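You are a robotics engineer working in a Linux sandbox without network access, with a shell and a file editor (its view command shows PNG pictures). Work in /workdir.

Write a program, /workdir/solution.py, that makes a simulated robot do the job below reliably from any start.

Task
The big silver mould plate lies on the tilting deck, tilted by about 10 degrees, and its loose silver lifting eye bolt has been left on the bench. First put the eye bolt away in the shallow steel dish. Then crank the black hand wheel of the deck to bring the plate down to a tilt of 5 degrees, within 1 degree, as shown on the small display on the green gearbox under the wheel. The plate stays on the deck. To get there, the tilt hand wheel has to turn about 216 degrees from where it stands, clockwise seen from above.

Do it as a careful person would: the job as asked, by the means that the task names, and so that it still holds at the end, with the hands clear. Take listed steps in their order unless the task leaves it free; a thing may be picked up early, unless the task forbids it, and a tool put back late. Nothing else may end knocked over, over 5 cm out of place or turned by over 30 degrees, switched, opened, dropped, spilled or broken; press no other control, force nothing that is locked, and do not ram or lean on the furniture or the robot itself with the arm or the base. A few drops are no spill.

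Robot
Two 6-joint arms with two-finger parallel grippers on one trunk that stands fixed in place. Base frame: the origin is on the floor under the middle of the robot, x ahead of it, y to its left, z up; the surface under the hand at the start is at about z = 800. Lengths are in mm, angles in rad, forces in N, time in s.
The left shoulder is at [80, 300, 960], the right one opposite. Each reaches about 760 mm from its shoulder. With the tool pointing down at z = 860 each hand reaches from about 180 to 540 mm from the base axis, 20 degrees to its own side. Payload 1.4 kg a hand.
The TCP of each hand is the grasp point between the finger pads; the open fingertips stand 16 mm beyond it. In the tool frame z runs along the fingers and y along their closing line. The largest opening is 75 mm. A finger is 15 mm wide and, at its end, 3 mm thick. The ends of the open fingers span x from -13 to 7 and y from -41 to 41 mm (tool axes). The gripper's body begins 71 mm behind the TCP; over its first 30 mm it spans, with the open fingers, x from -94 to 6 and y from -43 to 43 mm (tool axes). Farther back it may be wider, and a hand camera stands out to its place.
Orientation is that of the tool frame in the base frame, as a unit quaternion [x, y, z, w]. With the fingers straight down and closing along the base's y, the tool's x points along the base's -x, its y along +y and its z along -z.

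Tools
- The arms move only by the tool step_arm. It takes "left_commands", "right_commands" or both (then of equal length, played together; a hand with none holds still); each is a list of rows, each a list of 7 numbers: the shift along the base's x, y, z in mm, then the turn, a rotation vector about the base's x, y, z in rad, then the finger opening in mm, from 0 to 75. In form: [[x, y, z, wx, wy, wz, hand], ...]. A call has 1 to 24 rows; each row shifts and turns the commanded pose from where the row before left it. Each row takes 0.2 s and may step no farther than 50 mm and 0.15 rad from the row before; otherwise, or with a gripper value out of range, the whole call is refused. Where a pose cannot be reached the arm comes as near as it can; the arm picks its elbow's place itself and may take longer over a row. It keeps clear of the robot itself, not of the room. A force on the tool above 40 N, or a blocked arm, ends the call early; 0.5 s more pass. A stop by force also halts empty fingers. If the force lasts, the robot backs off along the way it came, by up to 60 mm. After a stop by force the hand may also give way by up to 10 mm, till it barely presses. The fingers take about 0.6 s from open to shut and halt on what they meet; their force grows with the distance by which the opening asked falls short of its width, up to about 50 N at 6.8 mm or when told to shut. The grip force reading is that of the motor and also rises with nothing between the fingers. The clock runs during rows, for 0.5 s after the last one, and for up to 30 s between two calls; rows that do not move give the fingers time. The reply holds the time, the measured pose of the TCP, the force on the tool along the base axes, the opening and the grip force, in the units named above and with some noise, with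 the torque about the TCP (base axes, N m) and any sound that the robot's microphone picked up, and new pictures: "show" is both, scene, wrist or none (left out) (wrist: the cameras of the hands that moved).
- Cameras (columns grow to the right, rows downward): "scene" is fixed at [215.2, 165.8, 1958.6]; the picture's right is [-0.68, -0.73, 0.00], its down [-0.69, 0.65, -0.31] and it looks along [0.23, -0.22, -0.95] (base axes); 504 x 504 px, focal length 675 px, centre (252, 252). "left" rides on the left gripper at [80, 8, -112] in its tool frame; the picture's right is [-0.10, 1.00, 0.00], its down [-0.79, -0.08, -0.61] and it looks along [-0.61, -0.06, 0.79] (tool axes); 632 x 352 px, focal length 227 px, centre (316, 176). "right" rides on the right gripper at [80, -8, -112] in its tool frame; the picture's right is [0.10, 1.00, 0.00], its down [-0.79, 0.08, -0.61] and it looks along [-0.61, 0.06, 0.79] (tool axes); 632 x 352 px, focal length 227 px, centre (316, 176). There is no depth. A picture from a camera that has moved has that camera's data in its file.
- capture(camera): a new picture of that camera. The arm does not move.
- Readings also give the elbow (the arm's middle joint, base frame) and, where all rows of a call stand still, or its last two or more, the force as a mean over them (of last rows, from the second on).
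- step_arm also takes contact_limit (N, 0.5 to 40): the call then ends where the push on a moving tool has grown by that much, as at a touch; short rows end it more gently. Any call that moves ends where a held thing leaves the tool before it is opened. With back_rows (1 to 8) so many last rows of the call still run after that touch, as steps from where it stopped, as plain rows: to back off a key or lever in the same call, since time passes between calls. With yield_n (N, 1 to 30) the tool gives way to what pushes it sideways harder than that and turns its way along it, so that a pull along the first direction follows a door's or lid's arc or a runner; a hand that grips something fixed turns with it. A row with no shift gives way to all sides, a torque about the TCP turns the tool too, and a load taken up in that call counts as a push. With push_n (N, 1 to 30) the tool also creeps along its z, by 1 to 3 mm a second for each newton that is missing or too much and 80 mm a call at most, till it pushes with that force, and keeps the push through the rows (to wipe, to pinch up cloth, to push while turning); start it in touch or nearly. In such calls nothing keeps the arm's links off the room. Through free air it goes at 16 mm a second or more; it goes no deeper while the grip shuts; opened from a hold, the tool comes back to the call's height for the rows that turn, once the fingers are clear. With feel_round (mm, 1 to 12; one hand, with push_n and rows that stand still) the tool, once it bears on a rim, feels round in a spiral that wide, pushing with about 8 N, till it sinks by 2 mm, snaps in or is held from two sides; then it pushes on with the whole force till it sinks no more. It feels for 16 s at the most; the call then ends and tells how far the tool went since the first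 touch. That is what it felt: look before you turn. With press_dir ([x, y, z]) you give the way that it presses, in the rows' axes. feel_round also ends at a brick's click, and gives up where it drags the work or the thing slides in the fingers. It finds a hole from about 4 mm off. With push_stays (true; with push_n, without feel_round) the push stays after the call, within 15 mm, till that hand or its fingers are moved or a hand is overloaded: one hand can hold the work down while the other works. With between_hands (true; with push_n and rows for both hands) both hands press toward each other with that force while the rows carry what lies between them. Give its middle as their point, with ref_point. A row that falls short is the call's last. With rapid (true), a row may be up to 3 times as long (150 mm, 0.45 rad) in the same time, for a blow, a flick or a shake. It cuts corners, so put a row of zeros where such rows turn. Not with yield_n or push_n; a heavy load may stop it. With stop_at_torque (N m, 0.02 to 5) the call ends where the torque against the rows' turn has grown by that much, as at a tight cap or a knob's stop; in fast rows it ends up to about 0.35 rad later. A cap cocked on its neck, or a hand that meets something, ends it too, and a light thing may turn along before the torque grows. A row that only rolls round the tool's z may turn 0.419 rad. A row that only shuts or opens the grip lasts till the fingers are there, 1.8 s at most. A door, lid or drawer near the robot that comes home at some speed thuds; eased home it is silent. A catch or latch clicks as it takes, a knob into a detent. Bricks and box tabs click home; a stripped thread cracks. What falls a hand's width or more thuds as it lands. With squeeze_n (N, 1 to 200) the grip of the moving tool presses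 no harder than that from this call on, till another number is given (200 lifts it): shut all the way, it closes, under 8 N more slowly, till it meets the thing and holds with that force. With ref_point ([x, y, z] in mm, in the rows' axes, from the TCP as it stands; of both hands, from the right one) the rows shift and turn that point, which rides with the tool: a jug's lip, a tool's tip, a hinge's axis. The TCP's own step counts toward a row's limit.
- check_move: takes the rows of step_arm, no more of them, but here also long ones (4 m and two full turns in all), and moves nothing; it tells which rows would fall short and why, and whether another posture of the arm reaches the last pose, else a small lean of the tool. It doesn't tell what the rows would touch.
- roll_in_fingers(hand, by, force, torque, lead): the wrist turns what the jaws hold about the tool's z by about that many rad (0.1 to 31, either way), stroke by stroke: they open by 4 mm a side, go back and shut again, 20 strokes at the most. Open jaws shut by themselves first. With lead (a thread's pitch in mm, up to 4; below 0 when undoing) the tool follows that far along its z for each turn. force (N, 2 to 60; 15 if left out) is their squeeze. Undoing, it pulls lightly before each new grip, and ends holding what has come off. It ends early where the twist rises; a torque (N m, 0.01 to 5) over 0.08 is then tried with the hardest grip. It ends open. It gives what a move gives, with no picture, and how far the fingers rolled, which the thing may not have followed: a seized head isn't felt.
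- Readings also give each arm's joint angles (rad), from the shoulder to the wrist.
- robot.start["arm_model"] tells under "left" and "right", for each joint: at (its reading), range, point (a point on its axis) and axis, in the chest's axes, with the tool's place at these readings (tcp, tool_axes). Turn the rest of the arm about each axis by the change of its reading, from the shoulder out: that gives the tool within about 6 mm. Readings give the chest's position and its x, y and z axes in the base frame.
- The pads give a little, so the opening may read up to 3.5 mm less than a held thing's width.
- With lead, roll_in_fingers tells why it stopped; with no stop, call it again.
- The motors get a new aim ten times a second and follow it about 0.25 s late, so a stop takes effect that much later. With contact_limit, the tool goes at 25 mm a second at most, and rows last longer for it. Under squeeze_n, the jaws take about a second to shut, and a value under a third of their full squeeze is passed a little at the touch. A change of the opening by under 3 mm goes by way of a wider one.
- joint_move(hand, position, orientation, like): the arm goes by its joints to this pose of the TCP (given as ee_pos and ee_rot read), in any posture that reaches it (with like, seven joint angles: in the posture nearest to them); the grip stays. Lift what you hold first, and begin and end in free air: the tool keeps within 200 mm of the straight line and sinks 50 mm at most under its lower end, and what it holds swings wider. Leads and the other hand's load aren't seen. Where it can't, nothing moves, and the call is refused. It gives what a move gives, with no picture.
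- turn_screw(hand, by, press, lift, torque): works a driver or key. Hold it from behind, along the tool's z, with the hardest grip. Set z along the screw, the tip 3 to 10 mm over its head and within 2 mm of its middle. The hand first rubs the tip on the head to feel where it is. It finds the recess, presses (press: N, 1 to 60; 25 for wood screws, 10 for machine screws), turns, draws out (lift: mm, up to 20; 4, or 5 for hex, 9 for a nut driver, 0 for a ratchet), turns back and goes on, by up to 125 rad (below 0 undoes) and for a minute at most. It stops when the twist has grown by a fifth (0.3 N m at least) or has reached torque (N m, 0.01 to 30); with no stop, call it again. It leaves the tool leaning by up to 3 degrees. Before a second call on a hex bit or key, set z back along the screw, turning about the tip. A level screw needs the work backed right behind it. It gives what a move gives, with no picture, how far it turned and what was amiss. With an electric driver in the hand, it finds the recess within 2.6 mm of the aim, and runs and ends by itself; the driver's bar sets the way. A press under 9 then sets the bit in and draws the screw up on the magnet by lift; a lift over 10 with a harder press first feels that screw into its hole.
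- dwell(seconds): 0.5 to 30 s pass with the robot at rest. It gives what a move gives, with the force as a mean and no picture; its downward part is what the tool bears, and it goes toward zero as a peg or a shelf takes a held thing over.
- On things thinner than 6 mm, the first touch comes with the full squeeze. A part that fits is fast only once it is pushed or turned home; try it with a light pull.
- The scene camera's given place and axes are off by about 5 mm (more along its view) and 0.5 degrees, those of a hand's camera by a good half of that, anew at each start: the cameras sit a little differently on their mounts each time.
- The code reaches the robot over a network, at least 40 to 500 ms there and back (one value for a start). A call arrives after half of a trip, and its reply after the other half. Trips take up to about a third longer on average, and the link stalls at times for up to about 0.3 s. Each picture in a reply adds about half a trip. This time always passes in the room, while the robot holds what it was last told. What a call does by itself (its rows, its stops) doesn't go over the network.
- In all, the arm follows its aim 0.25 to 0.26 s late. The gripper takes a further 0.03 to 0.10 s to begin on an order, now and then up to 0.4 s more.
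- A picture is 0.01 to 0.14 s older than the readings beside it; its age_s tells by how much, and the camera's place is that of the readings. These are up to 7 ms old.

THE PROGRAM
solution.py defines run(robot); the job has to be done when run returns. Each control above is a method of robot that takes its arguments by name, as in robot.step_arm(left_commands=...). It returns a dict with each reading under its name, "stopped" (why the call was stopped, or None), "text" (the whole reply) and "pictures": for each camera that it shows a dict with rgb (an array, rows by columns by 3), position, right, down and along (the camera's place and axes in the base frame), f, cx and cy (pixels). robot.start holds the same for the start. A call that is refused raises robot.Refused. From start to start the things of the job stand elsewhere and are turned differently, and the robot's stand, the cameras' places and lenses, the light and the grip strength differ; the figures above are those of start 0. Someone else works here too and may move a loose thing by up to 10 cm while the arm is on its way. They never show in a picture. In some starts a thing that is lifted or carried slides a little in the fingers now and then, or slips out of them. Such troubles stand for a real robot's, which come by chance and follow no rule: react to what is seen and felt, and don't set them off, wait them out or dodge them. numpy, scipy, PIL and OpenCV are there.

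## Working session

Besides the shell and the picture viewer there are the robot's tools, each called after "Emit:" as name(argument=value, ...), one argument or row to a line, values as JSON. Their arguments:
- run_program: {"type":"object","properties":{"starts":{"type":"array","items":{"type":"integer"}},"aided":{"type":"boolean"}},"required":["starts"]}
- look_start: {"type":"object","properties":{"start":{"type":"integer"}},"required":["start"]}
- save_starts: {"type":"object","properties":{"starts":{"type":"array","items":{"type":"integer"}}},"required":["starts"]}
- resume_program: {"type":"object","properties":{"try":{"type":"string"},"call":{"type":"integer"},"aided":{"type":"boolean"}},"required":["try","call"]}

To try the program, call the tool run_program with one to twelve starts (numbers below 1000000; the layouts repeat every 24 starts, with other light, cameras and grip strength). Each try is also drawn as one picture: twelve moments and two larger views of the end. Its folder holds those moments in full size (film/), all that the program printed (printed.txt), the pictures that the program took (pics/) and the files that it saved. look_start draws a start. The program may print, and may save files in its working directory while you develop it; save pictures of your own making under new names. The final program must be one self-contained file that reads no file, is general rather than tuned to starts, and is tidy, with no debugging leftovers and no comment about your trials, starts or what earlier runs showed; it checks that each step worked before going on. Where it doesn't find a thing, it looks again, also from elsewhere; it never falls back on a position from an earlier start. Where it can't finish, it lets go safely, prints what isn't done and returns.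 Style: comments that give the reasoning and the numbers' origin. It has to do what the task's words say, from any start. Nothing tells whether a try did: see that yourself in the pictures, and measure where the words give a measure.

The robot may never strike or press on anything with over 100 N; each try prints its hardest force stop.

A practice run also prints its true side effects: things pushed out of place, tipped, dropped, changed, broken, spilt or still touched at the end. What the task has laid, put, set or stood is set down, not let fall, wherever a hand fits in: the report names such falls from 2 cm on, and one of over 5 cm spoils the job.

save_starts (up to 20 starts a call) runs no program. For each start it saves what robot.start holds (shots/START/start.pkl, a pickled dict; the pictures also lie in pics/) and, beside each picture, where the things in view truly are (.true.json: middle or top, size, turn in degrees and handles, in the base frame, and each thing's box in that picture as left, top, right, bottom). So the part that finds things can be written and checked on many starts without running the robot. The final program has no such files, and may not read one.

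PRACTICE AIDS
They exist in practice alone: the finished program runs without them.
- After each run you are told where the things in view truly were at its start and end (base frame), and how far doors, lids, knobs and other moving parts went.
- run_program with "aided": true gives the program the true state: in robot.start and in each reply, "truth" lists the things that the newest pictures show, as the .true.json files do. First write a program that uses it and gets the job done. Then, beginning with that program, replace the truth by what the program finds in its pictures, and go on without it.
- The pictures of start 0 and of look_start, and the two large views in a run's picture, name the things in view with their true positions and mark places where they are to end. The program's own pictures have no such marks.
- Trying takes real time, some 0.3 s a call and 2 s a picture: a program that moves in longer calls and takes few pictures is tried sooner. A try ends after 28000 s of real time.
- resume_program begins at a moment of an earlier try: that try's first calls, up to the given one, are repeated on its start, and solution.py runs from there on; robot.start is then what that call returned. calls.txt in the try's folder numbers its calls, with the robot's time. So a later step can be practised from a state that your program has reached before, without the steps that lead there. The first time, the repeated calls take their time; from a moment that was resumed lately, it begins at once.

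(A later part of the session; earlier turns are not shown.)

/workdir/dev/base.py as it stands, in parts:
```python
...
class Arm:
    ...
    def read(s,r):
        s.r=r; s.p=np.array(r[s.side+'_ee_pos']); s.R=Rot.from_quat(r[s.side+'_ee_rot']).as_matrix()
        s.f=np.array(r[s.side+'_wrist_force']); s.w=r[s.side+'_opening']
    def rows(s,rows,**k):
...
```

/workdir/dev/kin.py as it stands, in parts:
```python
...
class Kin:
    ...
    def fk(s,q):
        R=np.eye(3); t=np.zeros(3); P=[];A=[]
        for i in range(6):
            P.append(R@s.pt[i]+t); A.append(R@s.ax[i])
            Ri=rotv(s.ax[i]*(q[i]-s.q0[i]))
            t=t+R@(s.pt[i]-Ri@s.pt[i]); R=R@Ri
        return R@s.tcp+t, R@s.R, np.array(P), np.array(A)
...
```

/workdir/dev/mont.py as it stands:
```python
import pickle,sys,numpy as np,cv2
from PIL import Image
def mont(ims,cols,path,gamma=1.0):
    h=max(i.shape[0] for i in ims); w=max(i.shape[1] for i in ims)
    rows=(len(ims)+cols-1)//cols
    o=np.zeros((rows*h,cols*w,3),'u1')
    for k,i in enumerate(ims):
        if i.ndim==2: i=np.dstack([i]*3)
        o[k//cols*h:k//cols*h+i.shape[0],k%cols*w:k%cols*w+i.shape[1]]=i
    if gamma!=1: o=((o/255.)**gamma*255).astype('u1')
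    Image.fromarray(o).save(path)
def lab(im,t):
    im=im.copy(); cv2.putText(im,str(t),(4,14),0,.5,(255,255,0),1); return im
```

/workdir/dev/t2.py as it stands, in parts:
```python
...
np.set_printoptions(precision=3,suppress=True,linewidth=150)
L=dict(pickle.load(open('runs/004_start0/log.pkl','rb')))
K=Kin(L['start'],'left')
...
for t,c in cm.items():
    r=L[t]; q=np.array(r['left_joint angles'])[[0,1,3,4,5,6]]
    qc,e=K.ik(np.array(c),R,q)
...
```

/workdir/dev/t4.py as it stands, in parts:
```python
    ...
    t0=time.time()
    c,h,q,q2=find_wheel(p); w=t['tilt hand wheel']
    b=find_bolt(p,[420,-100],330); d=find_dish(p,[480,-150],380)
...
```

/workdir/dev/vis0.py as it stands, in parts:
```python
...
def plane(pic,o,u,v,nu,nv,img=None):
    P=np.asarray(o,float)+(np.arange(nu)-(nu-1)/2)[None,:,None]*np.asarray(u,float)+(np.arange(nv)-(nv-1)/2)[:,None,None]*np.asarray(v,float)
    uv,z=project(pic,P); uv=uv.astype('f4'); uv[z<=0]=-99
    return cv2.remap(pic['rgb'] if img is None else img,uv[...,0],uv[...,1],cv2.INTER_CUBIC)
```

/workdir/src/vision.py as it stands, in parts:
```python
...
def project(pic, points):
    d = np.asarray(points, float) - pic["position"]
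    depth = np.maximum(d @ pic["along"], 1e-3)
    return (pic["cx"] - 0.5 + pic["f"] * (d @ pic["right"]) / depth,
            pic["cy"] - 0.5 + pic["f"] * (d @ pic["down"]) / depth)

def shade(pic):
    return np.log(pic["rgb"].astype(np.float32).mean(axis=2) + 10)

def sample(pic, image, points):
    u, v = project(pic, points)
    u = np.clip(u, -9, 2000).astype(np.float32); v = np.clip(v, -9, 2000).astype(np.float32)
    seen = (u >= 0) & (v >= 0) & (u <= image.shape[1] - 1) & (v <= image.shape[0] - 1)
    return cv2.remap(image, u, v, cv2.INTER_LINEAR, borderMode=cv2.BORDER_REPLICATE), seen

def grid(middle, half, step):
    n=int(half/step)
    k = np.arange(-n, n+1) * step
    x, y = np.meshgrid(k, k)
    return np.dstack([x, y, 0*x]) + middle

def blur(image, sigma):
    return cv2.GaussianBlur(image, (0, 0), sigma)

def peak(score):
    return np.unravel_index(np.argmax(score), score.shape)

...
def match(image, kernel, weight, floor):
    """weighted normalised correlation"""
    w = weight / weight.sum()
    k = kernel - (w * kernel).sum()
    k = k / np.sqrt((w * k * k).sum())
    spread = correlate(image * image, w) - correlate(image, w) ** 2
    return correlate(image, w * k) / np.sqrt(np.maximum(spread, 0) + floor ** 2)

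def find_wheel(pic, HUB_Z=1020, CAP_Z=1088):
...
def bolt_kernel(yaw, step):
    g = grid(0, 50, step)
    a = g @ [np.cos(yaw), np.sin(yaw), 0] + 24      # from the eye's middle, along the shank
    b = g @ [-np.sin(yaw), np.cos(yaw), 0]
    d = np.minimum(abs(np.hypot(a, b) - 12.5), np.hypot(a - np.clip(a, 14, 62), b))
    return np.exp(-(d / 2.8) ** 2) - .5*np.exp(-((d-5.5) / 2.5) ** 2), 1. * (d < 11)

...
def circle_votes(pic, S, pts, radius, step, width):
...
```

```bash
cd /workdir; cat > dev/t5.py <<'E'
import sys,json,os,time; sys.path[:0]=['dev','src']
from mont import *; from vision import *
from scipy.optimize import minimize
np.set_printoptions(precision=2,suppress=True,linewidth=150)
data=[]
for i in sorted(map(int,os.listdir('shots'))):
    s=pickle.load(open(f'shots/{i}/start.pkl','rb')); p=s['pictures']['scene']
    t={x['name']:x for x in json.load(open(f'shots/{i}/pics/000_scene.true.json'))['things']}
    data.append((p,t))
acc=[];errs=[]
for p,t in data:
    b=t['eye bolt']; a=np.radians(b['yaw']); S=shade(p)
    pts=grid([*b['centre'][:2],805],75,.5); v,_=sample(p,S,pts)
    r=np.clip(blur(v,2.4)-blur(v,8),-.15,.15)
    s=match(r,*bolt_kernel(a,.5),.02)*(np.linalg.norm(pts-[*b['centre'][:2],805],axis=2)<28); c=pts[peak(s)]
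    errs.append(c-b['centre'])
    g=grid(0,60,.5); P=c+g[...,:1]*[np.cos(a),np.sin(a),0]+g[...,1:2]*[-np.sin(a),np.cos(a),0]
    v,_=sample(p,S,P); acc.append(v-np.median(v))
m=np.median(acc,0)
print('shank profile',m[120-24:120+25:2,130:170].mean(1))
print('ring profile',m[120:120+50:2,70:75].mean(1))
print('along',m[120,20:220:4])
ims=[cv2.resize(np.clip(128+m*250,0,255).astype('u1'),None,fx=2,fy=2)]
# dish: mean polar profile at rim height and floor height, aligned by the bolt's error
for z in (842,803):
    acc=[]
    for (p,t),e in zip(data,errs):
        d=t['steel parts dish']['centre']; v,_=sample(p,shade(p),grid([d[0]+e[0],d[1]+e[1],z],100,.8333)); acc.append(v-np.median(v))
    m=np.median(acc,0); ims.append(cv2.resize(np.clip(128+m*250,0,255).astype('u1'),None,fx=2,fy=2))
mont(ims,3,'view/a.png')
good=[k for k in range(len(data)) if k%24 not in(1,13,23,18)]
for R,z in ((74,842),(62,803)):
  for dR in (-4,-2,0,2,4):
    sc=[];er=[]
    for k in good:
        p,t=data[k]; d=t['steel parts dish']['centre']; e=errs[k]
        c=[d[0]+e[0],d[1]+e[1],z]; pts=grid(c,100,1.)
        s=circle_votes(p,shade(p),pts,R+dR,1.,1.5)*(np.linalg.norm(pts-c,axis=2)<10); sc.append(s.max()); er.append((pts[peak(s)]-c)[:2])
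    print(R+dR,z,np.mean(sc).round(3),np.mean(er,0),np.std(er,0))
E
python3 dev/t5.py
```

```text
shank profile [-0.05 -0.06 -0.07 -0.08 -0.09 -0.1  -0.13 -0.24 -0.34 -0.3  -0.13  0.03  0.07 -0.02 -0.18 -0.25 -0.2  -0.12 -0.09 -0.07 -0.07 -0.06 -0.04 -0.04
 -0.03]
ring profile [-0.38 -0.4  -0.4  -0.4  -0.4  -0.41 -0.46 -0.55 -0.51 -0.4  -0.14  0.14  0.15  0.04 -0.17 -0.25 -0.17 -0.09 -0.05 -0.04 -0.04 -0.03 -0.02 -0.02
 -0.01]
along [-0.01 -0.02 -0.03 -0.05 -0.07 -0.3  -0.08  0.22 -0.18 -0.52 -0.43 -0.41 -0.4  -0.38 -0.41 -0.38 -0.45 -0.55 -0.07  0.2   0.1   0.07  0.07  0.06
  0.12  0.08  0.1   0.1   0.09  0.05  0.07  0.07  0.09  0.1   0.09  0.06  0.07  0.03  0.05  0.08  0.06  0.07  0.06  0.09  0.06  0.06  0.05  0.02
 -0.03 -0.05]
70 842 0.733 [-0.03 -0.92] [3.24 3.98]
72 842 0.701 [-0.32 -0.19] [3.79 3.9 ]
74 842 0.641 [-1.89  3.59] [4.54 4.69]
76 842 0.626 [-3.11  4.05] [4.44 5.3 ]
78 842 0.608 [-2.11  4.03] [5.77 5.45]
58 803 0.677 [-2.95  1.59] [3.42 4.09]
60 803 0.72 [ 0.3  -1.08] [3.73 3.72]
62 803 0.753 [ 2.65 -0.05] [3.71 2.91]
64 803 0.779 [ 5.16 -0.19] [3.5  3.46]
66 803 0.798 [ 5.7  -1.03] [3.11 4.23]
```

View /workdir/view/a.png

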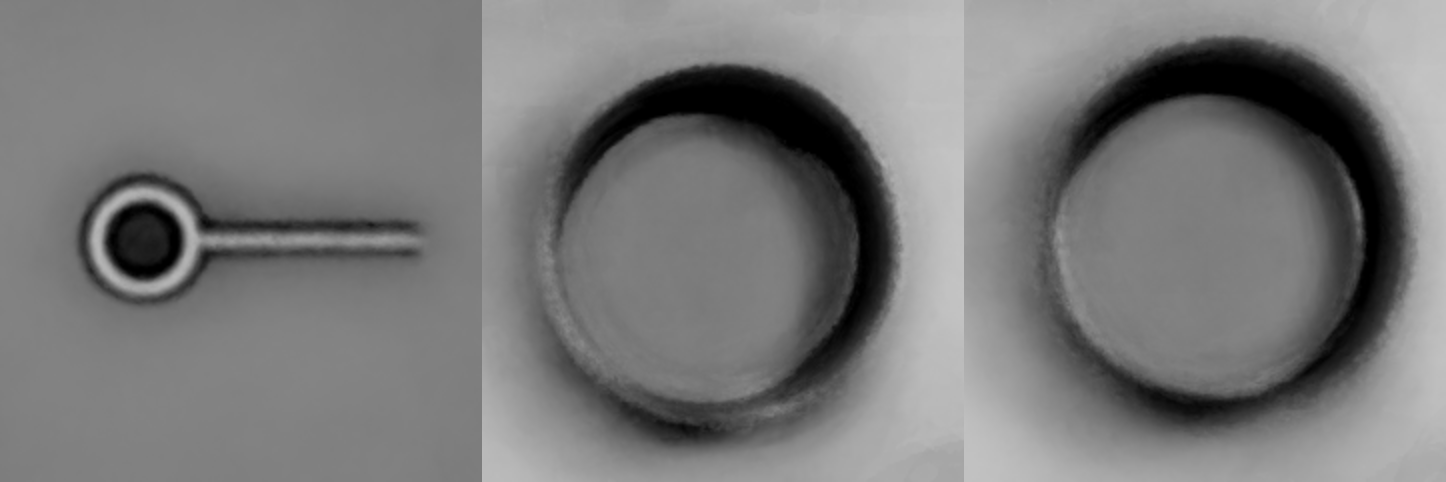

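```bash
cd /workdir; cat > dev/t6.py <<'E'
import sys,json,os,time; sys.path[:0]=['dev','src']
from mont import *; from vision import *; from kin import *; import vis0
data=[]
for i in sorted(map(int,os.listdir('shots'))):
    s=pickle.load(open(f'shots/{i}/start.pkl','rb')); p=s['pictures']['scene']
    data.append((p,find_wheel(p,1028,1087)[0]))
ims=[]
for z in (830,905,1020):
    acc=[vis0.plane(p,[c[0],c[1]+50,z],[0,-.7,0],[-.7,0,0],500,400).astype('f4') for p,c in data]
    m=np.median([a/np.median(a)*110 for a in acc],0); m=(np.clip(m/255,0,1)**.6*255).astype('u1')
    for k in range(-150,151,50):
        cv2.line(m,(0,int(200-k/.7)),(8,int(200-k/.7)),(255,0,0)); cv2.putText(m,str(k),(9,int(204-k/.7)),0,.35,(255,0,0))
        cv2.line(m,(int(250-k/.7),0),(int(250-k/.7),8),(255,0,0)); cv2.putText(m,str(k+50),(int(240-k/.7),20),0,.35,(255,0,0))
    ims.append(lab(m,z))
def spheres(r,side,K):
    p=np.array(r[side+'_ee_pos']); R=Rot.from_quat(r[side+'_ee_rot']).as_matrix(); h=r[side+'_opening']/2
    q=np.array(r[side+'_joint angles'])[[0,1,3,4,5,6]]; x,_,P,A=K.fk(q)
    S=[(-45,0,-120,32),(-45,0,-160,32),(80,8 if side=='left' else -8,-112,22),(30,0,-112,10)]
    for s in (1,-1): S+=[(-3,s*(h+2),10,7),(-25,s*(h+6),-20,14),(-2,s*(h+6),-20,10),(-72,s*(h+12),-68,20),(-12,s*(h+12),-68,20)]
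    S=np.array(S,float); out=[(p+R@s[:3],s[3]) for s in S]
    wc=p+R@[-44.7,0,-165]; d=(P[4]-wc)/np.linalg.norm(P[4]-wc)
    return out+[(wc+55*d,38),(P[3],42),((P[3]+P[2])/2,40)]
L=dict(pickle.load(open('runs/003_start0/log.pkl','rb')))
def draw(r,cam,side,crop,f):
    pic=r['pictures'][cam]; im=cv2.resize(((pic['rgb']/255.)**.6*255).astype('u1'),None,fx=f,fy=f)
    for c,rad in spheres(r,side,Kin(L['start'],side)):
        u,v=project(pic,c); z=(c-pic['position'])@pic['along']
        cv2.circle(im,(int((u+.5)*f),int((v+.5)*f)),int(rad*pic['f']/z*f),(255,0,0))
    return im[int(crop[1]*f):int(crop[1]*f)+400,int(crop[0]*f):int(crop[0]*f)+500]
ims+=[draw(L['wheel'],'right','left',(330,0),1.5),draw(L['l1'],'left','right',(0,10),1.7),draw(L['start'],'scene','right',(300,70),2.4)]
mont(ims,3,'view/a.png')
E
python3 dev/t6.py
```

```text
(no output)
```

View /workdir/view/a.png

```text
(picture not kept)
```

```bash
cd /workdir; ls dev src runs; cat > dev/t7.py <<'E'
import sys,json,os,time; sys.path[:0]=['dev','src']
from mont import *; from vision import *; from kin import *; import vis0
L=dict(pickle.load(open('runs/004_start0/log.pkl','rb')))
M=dict(pickle.load(open('runs/003_start0/log.pkl','rb')))
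ims=[]
for r,c in ((L['ldisp'],'left'),(M['disp2'],'right')):
    ims.append(vis0.plane(r['pictures'][c],[545-85,65,860],[0,-.33,0],[0,0,-.33],500,440))
e=np.array([np.cos(-.45),np.sin(-.45),0]); n=np.array([e[1],-e[0],0])
ims.append(vis0.plane(L['l1']['pictures']['left'],[551,5,1050],n*.33,[0,0,-.33],500,440))
for im,z0 in zip(ims,(860,860,1050)):
    for k in range(-60,61,20):
        cv2.line(im,(0,int(220-k/.33)),(8,int(220-k/.33)),(255,0,0)); cv2.putText(im,str(k+z0),(9,int(224-k/.33)),0,.35,(255,0,0))
        cv2.line(im,(int(250-k/.33),0),(int(250-k/.33),8),(255,0,0)); cv2.putText(im,str(k),(int(240-k/.33),20),0,.35,(255,0,0))
mont(ims,3,'view/a.png',.8)
E
python3 dev/t7.py
```

```text
dev:
base.py
e1.py
e2.py
kin.py
mont.py
overview.py
t1.py
t2.py
t3.py
t4.py
t5.py
t6.py
vis0.py

runs:
003_start0
004_start0

src:
vision.py
```

View /workdir/view/a.png

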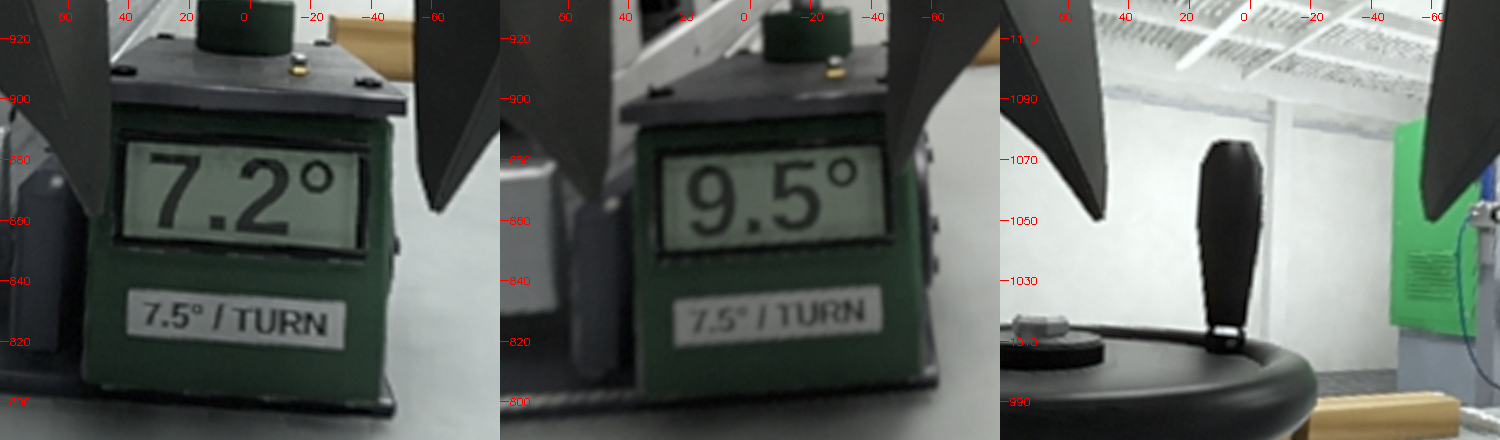

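```bash
cd /workdir; cat > src/p0_head.py <<'E'
"""Put the eye bolt into the steel dish, then crank the tilting deck to 5 degrees.

Lengths are in mm, angles in rad unless named as degrees, forces in N; all in the base frame.
The scene camera finds things to about 2 cm. The arms' readings are off by some degrees, so every
grasp is finished with the hand's own camera, which is right relative to the fingers, and heights
are found by touch.
"""
import itertools

import cv2
import numpy as np
from scipy.spatial.transform import Rotation

GOAL_TILT = 5.0             # degrees, from the task
WHEEL_PER_TILT = 48.0       # the gearbox's label reads "7.5 degrees / turn"
BENCH_Z = 800.0
UP = np.array([0.0, 0.0, 1.0])

# Sizes of the things. Heights are over the bench.
EYE_RADIUS = 11.7           # to the middle of the eye's 8 mm wire
BOLT_MIDDLE = 26.5          # from the eye's centre: the bolt is 85 long, the eye 32 across
BOLT_GRIP = 41.0            # from the eye's centre: mid-shank, where a finger is clear of the eye
DISH_RIM, DISH_HEIGHT = 74.0, 42.0
DISH_FLOOR, DISH_FLOOR_HEIGHT = 62.0, 3.0
WHEEL_RADIUS, WHEEL_HEIGHT = 76.0, 210.0
HUB_HEIGHT = 228.0          # the bright nut in the wheel's middle
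CRANK_RADIUS = 60.0
HANDLE_HEIGHT = 287.0       # the bright screw on top of the handle
DISPLAY_OFFSET = np.array([-85.0, 0.0])     # from the wheel's axis; it faces the robot
DISPLAY_HEIGHT = 68.0

TIP = np.array([-2.0, 0.0, 16.0])           # between the fingertips, in the tool frame


class Unfinished(Exception):
    """A step that can't be done, even after trying again."""


def heading(angle):
    return np.array([np.cos(angle), np.sin(angle), 0.0])


def bearing(vector):
    return np.arctan2(vector[1], vector[0])


def wrap(angle, period=2 * np.pi):
    return (angle + period / 2) % period - period / 2


def at_height(point, height):
    return np.array([point[0], point[1], BENCH_Z + height])


def apart(a, b):
    """Distance seen from above."""
    return np.hypot(a[0] - b[0], a[1] - b[1])


def rotation(vector):
    return cv2.Rodrigues(np.asarray(vector, float))[0]


def rotation_between(old, new):
    return Rotation.from_matrix(new @ old.T).as_rotvec()

E
cat > src/p2_arm.py <<'E'

# ------------------------------------------------------------------------------------ the arms

def stance(tip, yaw, pitch):
    """A pose with level jaws: where the fingertips are, the way the hand's camera faces, and how
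    far the fingers are swung forward from straight down."""
    return np.array([*tip, yaw, pitch], float)


def raised(pose, by):
    return pose + [0, 0, by, 0, 0]


def tool_pose(pose):
    """TCP and tool axes of a stance."""
    axes = rotation(pose[3] * UP) @ rotation([0, -pose[4], 0]) @ np.diag([-1.0, 1.0, -1.0])
    return pose[:3] - axes @ TIP, axes


def between(first, last, shift, turn):
    """Stances after first up to last, in steps of at most that shift and turn."""
    change = last - first
    n = int(max(np.linalg.norm(change[:3]) / shift, np.linalg.norm(change[3:]) / turn)) + 1
    return [first + change * k / n for k in range(1, n + 1)]


class Chain:
    """Kinematics of one arm, from the robot's own model of it."""
    JOINTS = [0, 1, 3, 4, 5, 6]     # the model's third joint is a fixed stand-in

    def __init__(self, start, side):
        model, chest = start["arm_model"][side], np.array(start["chest position"])
        self.home, self.limits, points, axes = (
            np.array(model[key])[self.JOINTS] for key in ("at", "range", "point", "axis"))
        self.points = points + chest
        self.axes = axes / np.linalg.norm(axes, axis=1, keepdims=True)
        self.tcp = np.array(model["tcp"]) + chest
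        self.tool = Rotation.from_matrix(np.array(model["tool_axes"]).T).as_matrix()

    def forward(self, q):
        """TCP, tool axes, a point on each joint's axis, and the Jacobian (shift over turn)."""
        turn, shift, points, axes = np.eye(3), np.zeros(3), [], []
        for point, axis, angle in zip(self.points, self.axes, q - self.home):
            points.append(turn @ point + shift)
            axes.append(turn @ axis)
            turn = turn @ rotation(axis * angle)
            shift = points[-1] - turn @ point
        tcp, points, axes = turn @ self.tcp + shift, np.array(points), np.array(axes)
        return tcp, turn @ self.tool, points, np.vstack([np.cross(axes, tcp - points).T, axes.T])

    def inverse(self, tcp, axes, q=None):
        """Joint angles for a pose by damped Newton steps, or None if it is out of reach."""
        q = self.home if q is None else q
        weight = np.array([1, 1, 1, 200, 200, 200])     # a turn counts at the hand's length
        for _ in range(25):
            now, now_axes, _, jacobian = self.forward(q)
            error = weight * np.r_[tcp - now, rotation_between(now_axes, axes)]
            if np.linalg.norm(error) < 0.5:
                return q
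            jacobian = weight[:, None] * jacobian
            step = np.linalg.solve(jacobian.T @ jacobian + 100 * np.eye(6), jacobian.T @ error)
            q = np.clip(q + step * min(1, 0.5 / abs(step).max()), *self.limits.T)
        return None

    def slack(self, q):
        """How far the nearest joint is from its stop. The elbow (third) needs more room than the
        others: nearly straight, it takes a large angle to gain a little reach."""
        room = np.minimum(q - self.limits[:, 0], self.limits[:, 1] - q)
        return (room - [0, 0, 0.3, 0, 0, 0]).min()

    def spheres(self, q, opening):
        """Centres and radii of balls that cover fingers, gripper, camera, wrist and forearm."""
        tcp, axes, points, _ = self.forward(q)
        balls = [(-45, 0, -120, 32), (-45, 0, -160, 32), (80, 0, -112, 22), (30, 0, -112, 10)]
        for side, (x, out, z, radius) in itertools.product((1, -1), (
                (-3, 1, 11, 5), (-14, 3, -2, 8), (0, 3, -2, 7), (-28, 6, -22, 12),
                (-3, 6, -22, 10), (-50, 9, -45, 15), (-74, 12, -68, 20), (-12, 12, -68, 20))):
            balls.append((x, side * (opening / 2 + out), z, radius))
        balls = np.array(balls, float)
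        wrist = tcp + axes @ [-45, 0, -165]
        links = [wrist + 1.4 * (points[4] - wrist), points[3], (2 * points[3] + points[2]) / 3]
        return np.vstack([tcp + balls[:, :3] @ axes.T, links]), np.r_[balls[:, 3], 38, 42, 40]


class Arm:
    """One arm: its readings, and the pose it is commanded to, which the rows are counted from."""

    def __init__(self, robot, side):
        self.robot, self.side = robot, side
        self.chain = Chain(robot.start, side)
        self.grip = 75.0
        self.read(robot.start)
        self.aim = self.tcp, self.axes
        self.pose = self.read_stance()

    def read(self, reply):
        self.tcp = np.array(reply[f"{self.side}_ee_pos"], float)
        self.axes = Rotation.from_quat(reply[f"{self.side}_ee_rot"]).as_matrix()
        self.tip = self.tcp + self.axes @ TIP
        self.q = np.array(reply[f"{self.side}_joint angles"])[Chain.JOINTS]
        self.force = np.array(reply[f"{self.side}_wrist_force"])
        self.opening = reply[f"{self.side}_opening"]

    def read_stance(self):
        yaw = bearing(self.axes[:, 1]) - np.pi / 2
        outward = self.outward(self.tip)
        pitch = np.arctan2(self.axes[:, 2] @ heading(yaw), -self.axes[2, 2])
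        return stance(self.tip, outward + wrap(yaw - outward), pitch)

    def outward(self, point):
        """The yaw at which the hand faces straight away from its shoulder."""
        return bearing(point - self.chain.points[0])

    def follow(self, poses, **options):
        """One row for each (TCP, axes). False if the robot stopped early."""
        for first in range(0, len(poses), 24):
            rows = []
            for tcp, axes in poses[first:first + 24]:
                row = [*(tcp - self.aim[0]), *rotation_between(self.aim[1], axes), self.grip]
                rows.append([float(value) for value in row])
                self.aim = tcp, axes
            reply = self.robot.step_arm(**{f"{self.side}_commands": rows}, **options)
            self.read(reply)
            if reply["stopped"]:
                # A stop leaves the command about where the tool has got to.
                print(f"{self.side} arm: {reply['stopped']}")
                self.aim, self.pose = (self.tcp, self.axes), self.read_stance()
                return False
        return True

    def move(self, *stances, speed=150.0):
        """Straight lines through the stances, at that many mm/s (a row takes 0.2 s)."""
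        path = []
        for goal in stances:
            path += between(self.pose, goal, speed * 0.2, 0.12)
            self.pose = goal
        return self.follow([tool_pose(pose) for pose in path])

    def shift(self, by, speed=75.0):
        return self.move(self.pose + [*by, 0, 0], speed=speed)

    def settle(self, tip, within=2.5):
        """The soft joints come to rest off their command: add what is missing to it."""
        for _ in range(3):
            if np.linalg.norm(tip - self.tip) < within:
                break
            if not self.shift(np.clip(0.8 * (tip - self.tip), -12, 12)):
                return False
        return True

    def set_grip(self, opening, **options):
        self.grip = opening
        self.follow([self.aim] * 3, **options)

    def look(self):
        return self.robot.capture(camera=self.side)["pictures"][self.side]

    def touch_down(self, lowest):
        """Sinks in 4 mm steps until the tool stays behind. The arm gives 1 N or less for each mm,
        so this is gentler and surer than the force reading with its friction. Then the command is
        taken back to a bare touch. False if nothing was met above lowest."""
        behind = 0.0
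        while self.tip[2] > lowest:
            before = self.tip[2]
            if not self.shift(-4 * UP):
                return False
            sunk = before - self.tip[2]
            behind = behind + 4 - sunk if sunk < 1.5 else 0.0
            if behind > 10 or (behind > 2.5 and self.force[2] > 6.5):
                return self.shift((behind - 2) * UP)
        return False


# ------------------------------------------------------------------------------ keeping clear

class Room:
    """What the hands have to keep clear of, placed by the wheel's axis and the dish."""

    def __init__(self, wheel):
        self.wheel = wheel
        self.dish = None

    def distance(self, points):
        """From each point to the nearest fixed part, or the dish's wall."""
        local = points - at_height(self.wheel, 0)
        gaps = []
        for low, high in (((-90, -60, 0), (55, 60, 108)),           # gearbox
                          ((-90, 40, 0), (560, 900, 80)),           # deck and its base
                          ((-50, 95, 0), (560, 850, 225)),          # mould plate, which rises
                          ((40, 95, 0), (560, 850, 250))):          # toward the back
            outside = np.maximum(low - local, local - high)
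            gaps.append(np.linalg.norm(np.maximum(outside, 0), axis=1)
                        + np.minimum(outside.max(axis=1), 0))
        radius, height = np.hypot(local[:, 0], local[:, 1]), local[:, 2]
        gaps.append(np.hypot(np.maximum(radius - 20, 0), np.maximum(height - HUB_HEIGHT, 0)))
        gaps.append(np.hypot(np.maximum(radius - WHEEL_RADIUS, 0),
                             np.maximum(abs(height - WHEEL_HEIGHT + 5) - 10, 0)))
        if self.dish is not None:
            wall = np.clip(height, 0, DISH_HEIGHT)
            radius = np.linalg.norm((points - self.dish)[:, :2], axis=1)
            gaps.append(np.hypot(radius - np.interp(wall, (0, DISH_HEIGHT), (DISH_FLOOR, DISH_RIM)),
                                 height - wall))
        return np.min(gaps, axis=0)

    def clearance(self, arm, stances, opening, handle=None):
        """Least gap between arm and room over the stances, and least slack of the joints."""
        gap, slack, q = np.inf, np.inf, None
        for pose in stances:
            q = arm.chain.inverse(*tool_pose(pose), q)
            if q is None:
                return -np.inf, -np.inf
            centres, radii = arm.chain.spheres(q, opening)
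            gaps = self.distance(centres)
            if handle is not None:
                axis = np.clip(centres[:, 2], BENCH_Z + WHEEL_HEIGHT, handle[2])[:, None] * UP
                gaps = np.minimum(gaps, np.linalg.norm(centres - axis - handle * [1, 1, 0], axis=1) - 11)
            gap, slack = min(gap, (gaps - radii).min()), min(slack, arm.chain.slack(q))
        return gap, slack
E
cat > dev/t8.py <<'E'
# feasibility of grasps and placings over the layouts, with things shifted by up to 100 mm
import json,pickle,time
exec(open('src/p0_head.py').read()+open('src/p2_arm.py').read())
class R: pass
rng=np.random.default_rng(0)
for i in range(24):
    r=R(); r.start=pickle.load(open(f'shots/{i}/start.pkl','rb')); A=Arm(r,'right'); L=Arm(r,'left')
    t={x['name']:x for x in json.load(open(f'shots/{i}/pics/000_scene.true.json'))['things']}
    w=np.array(t['tilt hand wheel']['pivot']); h=at_height(t['tilt hand wheel']['handles'][0],287)
    room=Room(w); room.dish=np.array(t['steel parts dish']['centre'])
    b=t['eye bolt']; by=np.radians(b['yaw']); g=at_height(b['centre']+14.5*heading(by),0)
    s=f'{i:2d} '
    for pitch in (0,10,20,30,38):
        best=[]
        for k in (-1,0,1):
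            yaw=A.outward(g)+wrap(by-A.outward(g),np.pi)+k*np.pi
            if abs(yaw-A.outward(g))>2.1: continue
            p=stance(g,yaw,np.radians(pitch)); best.append(room.clearance(A,[p,raised(p,70)],36,h))
        gb=max(best,key=lambda c:min(c[0]/30,c[1]/.2))
        best=[]
        for dy in (0,-.4,.4,-.8,.8,1.2):
            p=stance(at_height(room.dish,3),A.outward(room.dish)+dy,np.radians(pitch)); best.append((*room.clearance(A,[p,raised(p,65)],24,h),dy))
        pb=max(best,key=lambda c:min(c[0]/30,c[1]/.2))
        s+=f'| {gb[0]:4.0f} {gb[1]:4.1f} ; {pb[0]:4.0f} {pb[1]:4.1f} {pb[2]:4.1f}'
    print(s.replace('-inf','   -'))
E
time python3 dev/t8.py
```

```text
 0 |   84  0.5 ;    -    -  0.0|   98  0.6 ;    -    -  0.0|  108  0.6 ;   39  0.5  0.0|  119  0.6 ;   31  0.6  0.8|  130  0.5 ;   21  0.8  0.8
 1 |   31  0.2 ;    -    -  0.0|   18  0.2 ;   28  0.2  0.0|   24  0.4 ;   40  0.7  0.0|   24  0.5 ;   31  0.7 -0.8|   26  0.5 ;   21  0.5  1.2
 2 |   62  0.5 ;    -    -  0.0|   81  0.7 ;    -    -  0.0|  100  0.6 ;    5  0.2  0.4|  119  0.4 ;   23  0.5  0.8|  132  0.3 ;   21  0.8  0.8
 3 |  105  0.5 ;    -    -  0.0|  116  0.5 ;    -    -  0.0|  112  0.5 ;   40  0.3 -0.4|   95  0.4 ;   31  0.6  0.8|   73  0.3 ;   21  0.8  0.8
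 4 |   16  0.3 ;   16  0.4  0.0|   30  0.6 ;   28  0.7  0.0|   46  0.8 ;   39  0.7  0.4|   52  0.7 ;   31  0.5 -0.4|   50  0.5 ;   21  0.7  1.2
 5 |   53  0.4 ;    3  0.1 -0.8|   60  0.7 ;    5  0.4 -0.8|   66  0.7 ;   25  0.7 -0.4|   73  0.5 ;   31  1.0  0.4|   78  0.3 ;   21  0.8  0.0
 6 |    6  0.5 ;   16  0.3 -0.8|   18  0.7 ;   28  0.5  0.0|   30  0.6 ;   40  0.8  0.0|   40  0.5 ;   31  0.8  0.0|   46  0.4 ;   21  0.6  0.0
 7 |   99  0.4 ;   16  0.1  1.2|   87  0.5 ;   28  0.3 -0.8|   67  0.6 ;   39  0.6 -0.8|   51  0.7 ;   31  0.8 -0.8|   42  0.8 ;   21  1.0  0.8
 8 |  100  0.4 ;    -    -  0.0|   99  0.6 ;    -    -  0.0|  100  0.7 ;   20  0.4  0.0|   95  0.8 ;   31  0.6  0.8|   92  0.7 ;   21  1.1 -0.4
 9 |  137  0.5 ;    -    -  0.0|  164  0.6 ;    -    -  0.0|  180  0.4 ;   39  0.6  0.0|  196  0.3 ;   31  0.7 -0.8|  209  0.2 ;   21  0.9  0.8
10 |   52  0.6 ;   16  0.3  0.0|   67  0.5 ;   28  0.5 -0.8|   82  0.3 ;   39  0.7 -0.8|   96  0.1 ;   31  0.8 -0.8|  105  0.0 ;   21  0.7  1.2
11 |   16  0.5 ;   16  0.2  0.8|   26  0.7 ;   28  0.5  0.0|   37  0.6 ;   39  0.6  0.8|   47  0.4 ;   31  0.8 -0.8|   52  0.3 ;   21  0.7  0.0
12 |   35  0.6 ;   13  0.2 -0.8|   53  0.5 ;   17  0.5 -0.8|   72  0.3 ;   31  0.7 -0.8|   87  0.2 ;   31  0.9 -0.8|   98  0.1 ;   21  0.6  0.0
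13 |   79  0.6 ;   16  0.1 -0.8|   80  0.6 ;   28  0.4 -0.8|   80  0.5 ;   40  0.7  0.4|   81  0.3 ;   31  0.9  0.0|   82  0.2 ;   21  0.7  0.0
14 |  175  0.3 ;    -    -  0.0|  172  0.5 ;   28  0.0  0.0|  169  0.7 ;   39  0.6  0.0|  160  0.8 ;   31  0.7 -0.8|  155  0.7 ;   21  0.9  0.8
15 |   70  0.6 ;   16  0.1  0.0|   89  0.6 ;   28  0.4 -0.8|  108  0.5 ;   39  0.6  0.8|  127  0.5 ;   31  0.6  1.2|  140  0.4 ;   21  0.7  0.0
16 |   87  0.5 ;   16  0.3  0.0|   66  0.6 ;   28  0.5 -0.8|   45  0.6 ;   39  0.7 -0.8|   25  0.6 ;   31  0.8 -0.8|   14  0.6 ;   21  0.7  1.2
17 |   24  0.2 ;   16  0.4  0.0|   48  0.3 ;   28  0.7  0.0|   28  0.4 ;   39  0.8  0.4|    7  0.5 ;   31  0.5  0.0|  -10  0.5 ;   21  0.7  1.2
18 |   39  0.5 ;    -    -  0.0|   52  0.6 ;    -    -  0.0|   62  0.7 ;    9  0.1  1.2|   71  0.6 ;   20  0.3  1.2|   78  0.6 ;   21  0.9  0.8
19 |   45  0.4 ;   16  0.5  0.0|   58  0.6 ;   28  0.7 -0.8|   60  0.8 ;   39  0.6 -0.8|   63  0.7 ;   31  0.6  1.2|   64  0.6 ;   21  0.6  1.2
20 |   52  0.6 ;   16  0.3  1.2|   48  0.6 ;   16  0.4  1.2|   43  0.5 ;   25  0.5  1.2|   38  0.5 ;   31  0.8  0.0|   34  0.5 ;   21  0.6  0.0
21 |   22  0.3 ;   16  0.5  0.8|   44  0.5 ;   28  0.7  0.0|   43  0.8 ;   39  0.7  0.8|   38  0.8 ;   31  0.5  0.8|   35  0.6 ;   21  0.7  1.2
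22 |  130  0.4 ;   16  0.0  1.2|  144  0.7 ;   28  0.3  0.8|  157  0.7 ;   40  0.7  0.4|  172  0.5 ;   31  1.0  0.0|  185  0.3 ;   21  0.9 -0.8
23 |   59  0.4 ;   16  0.2  1.2|   72  0.7 ;   28  0.4 -0.8|   88  0.7 ;   39  0.6 -0.8|  105  0.5 ;   31  0.8 -0.8|  119  0.4 ;   21  0.8  0.0
real	0m5.164s
user	0m5.066s
sys	0m0.128s
```

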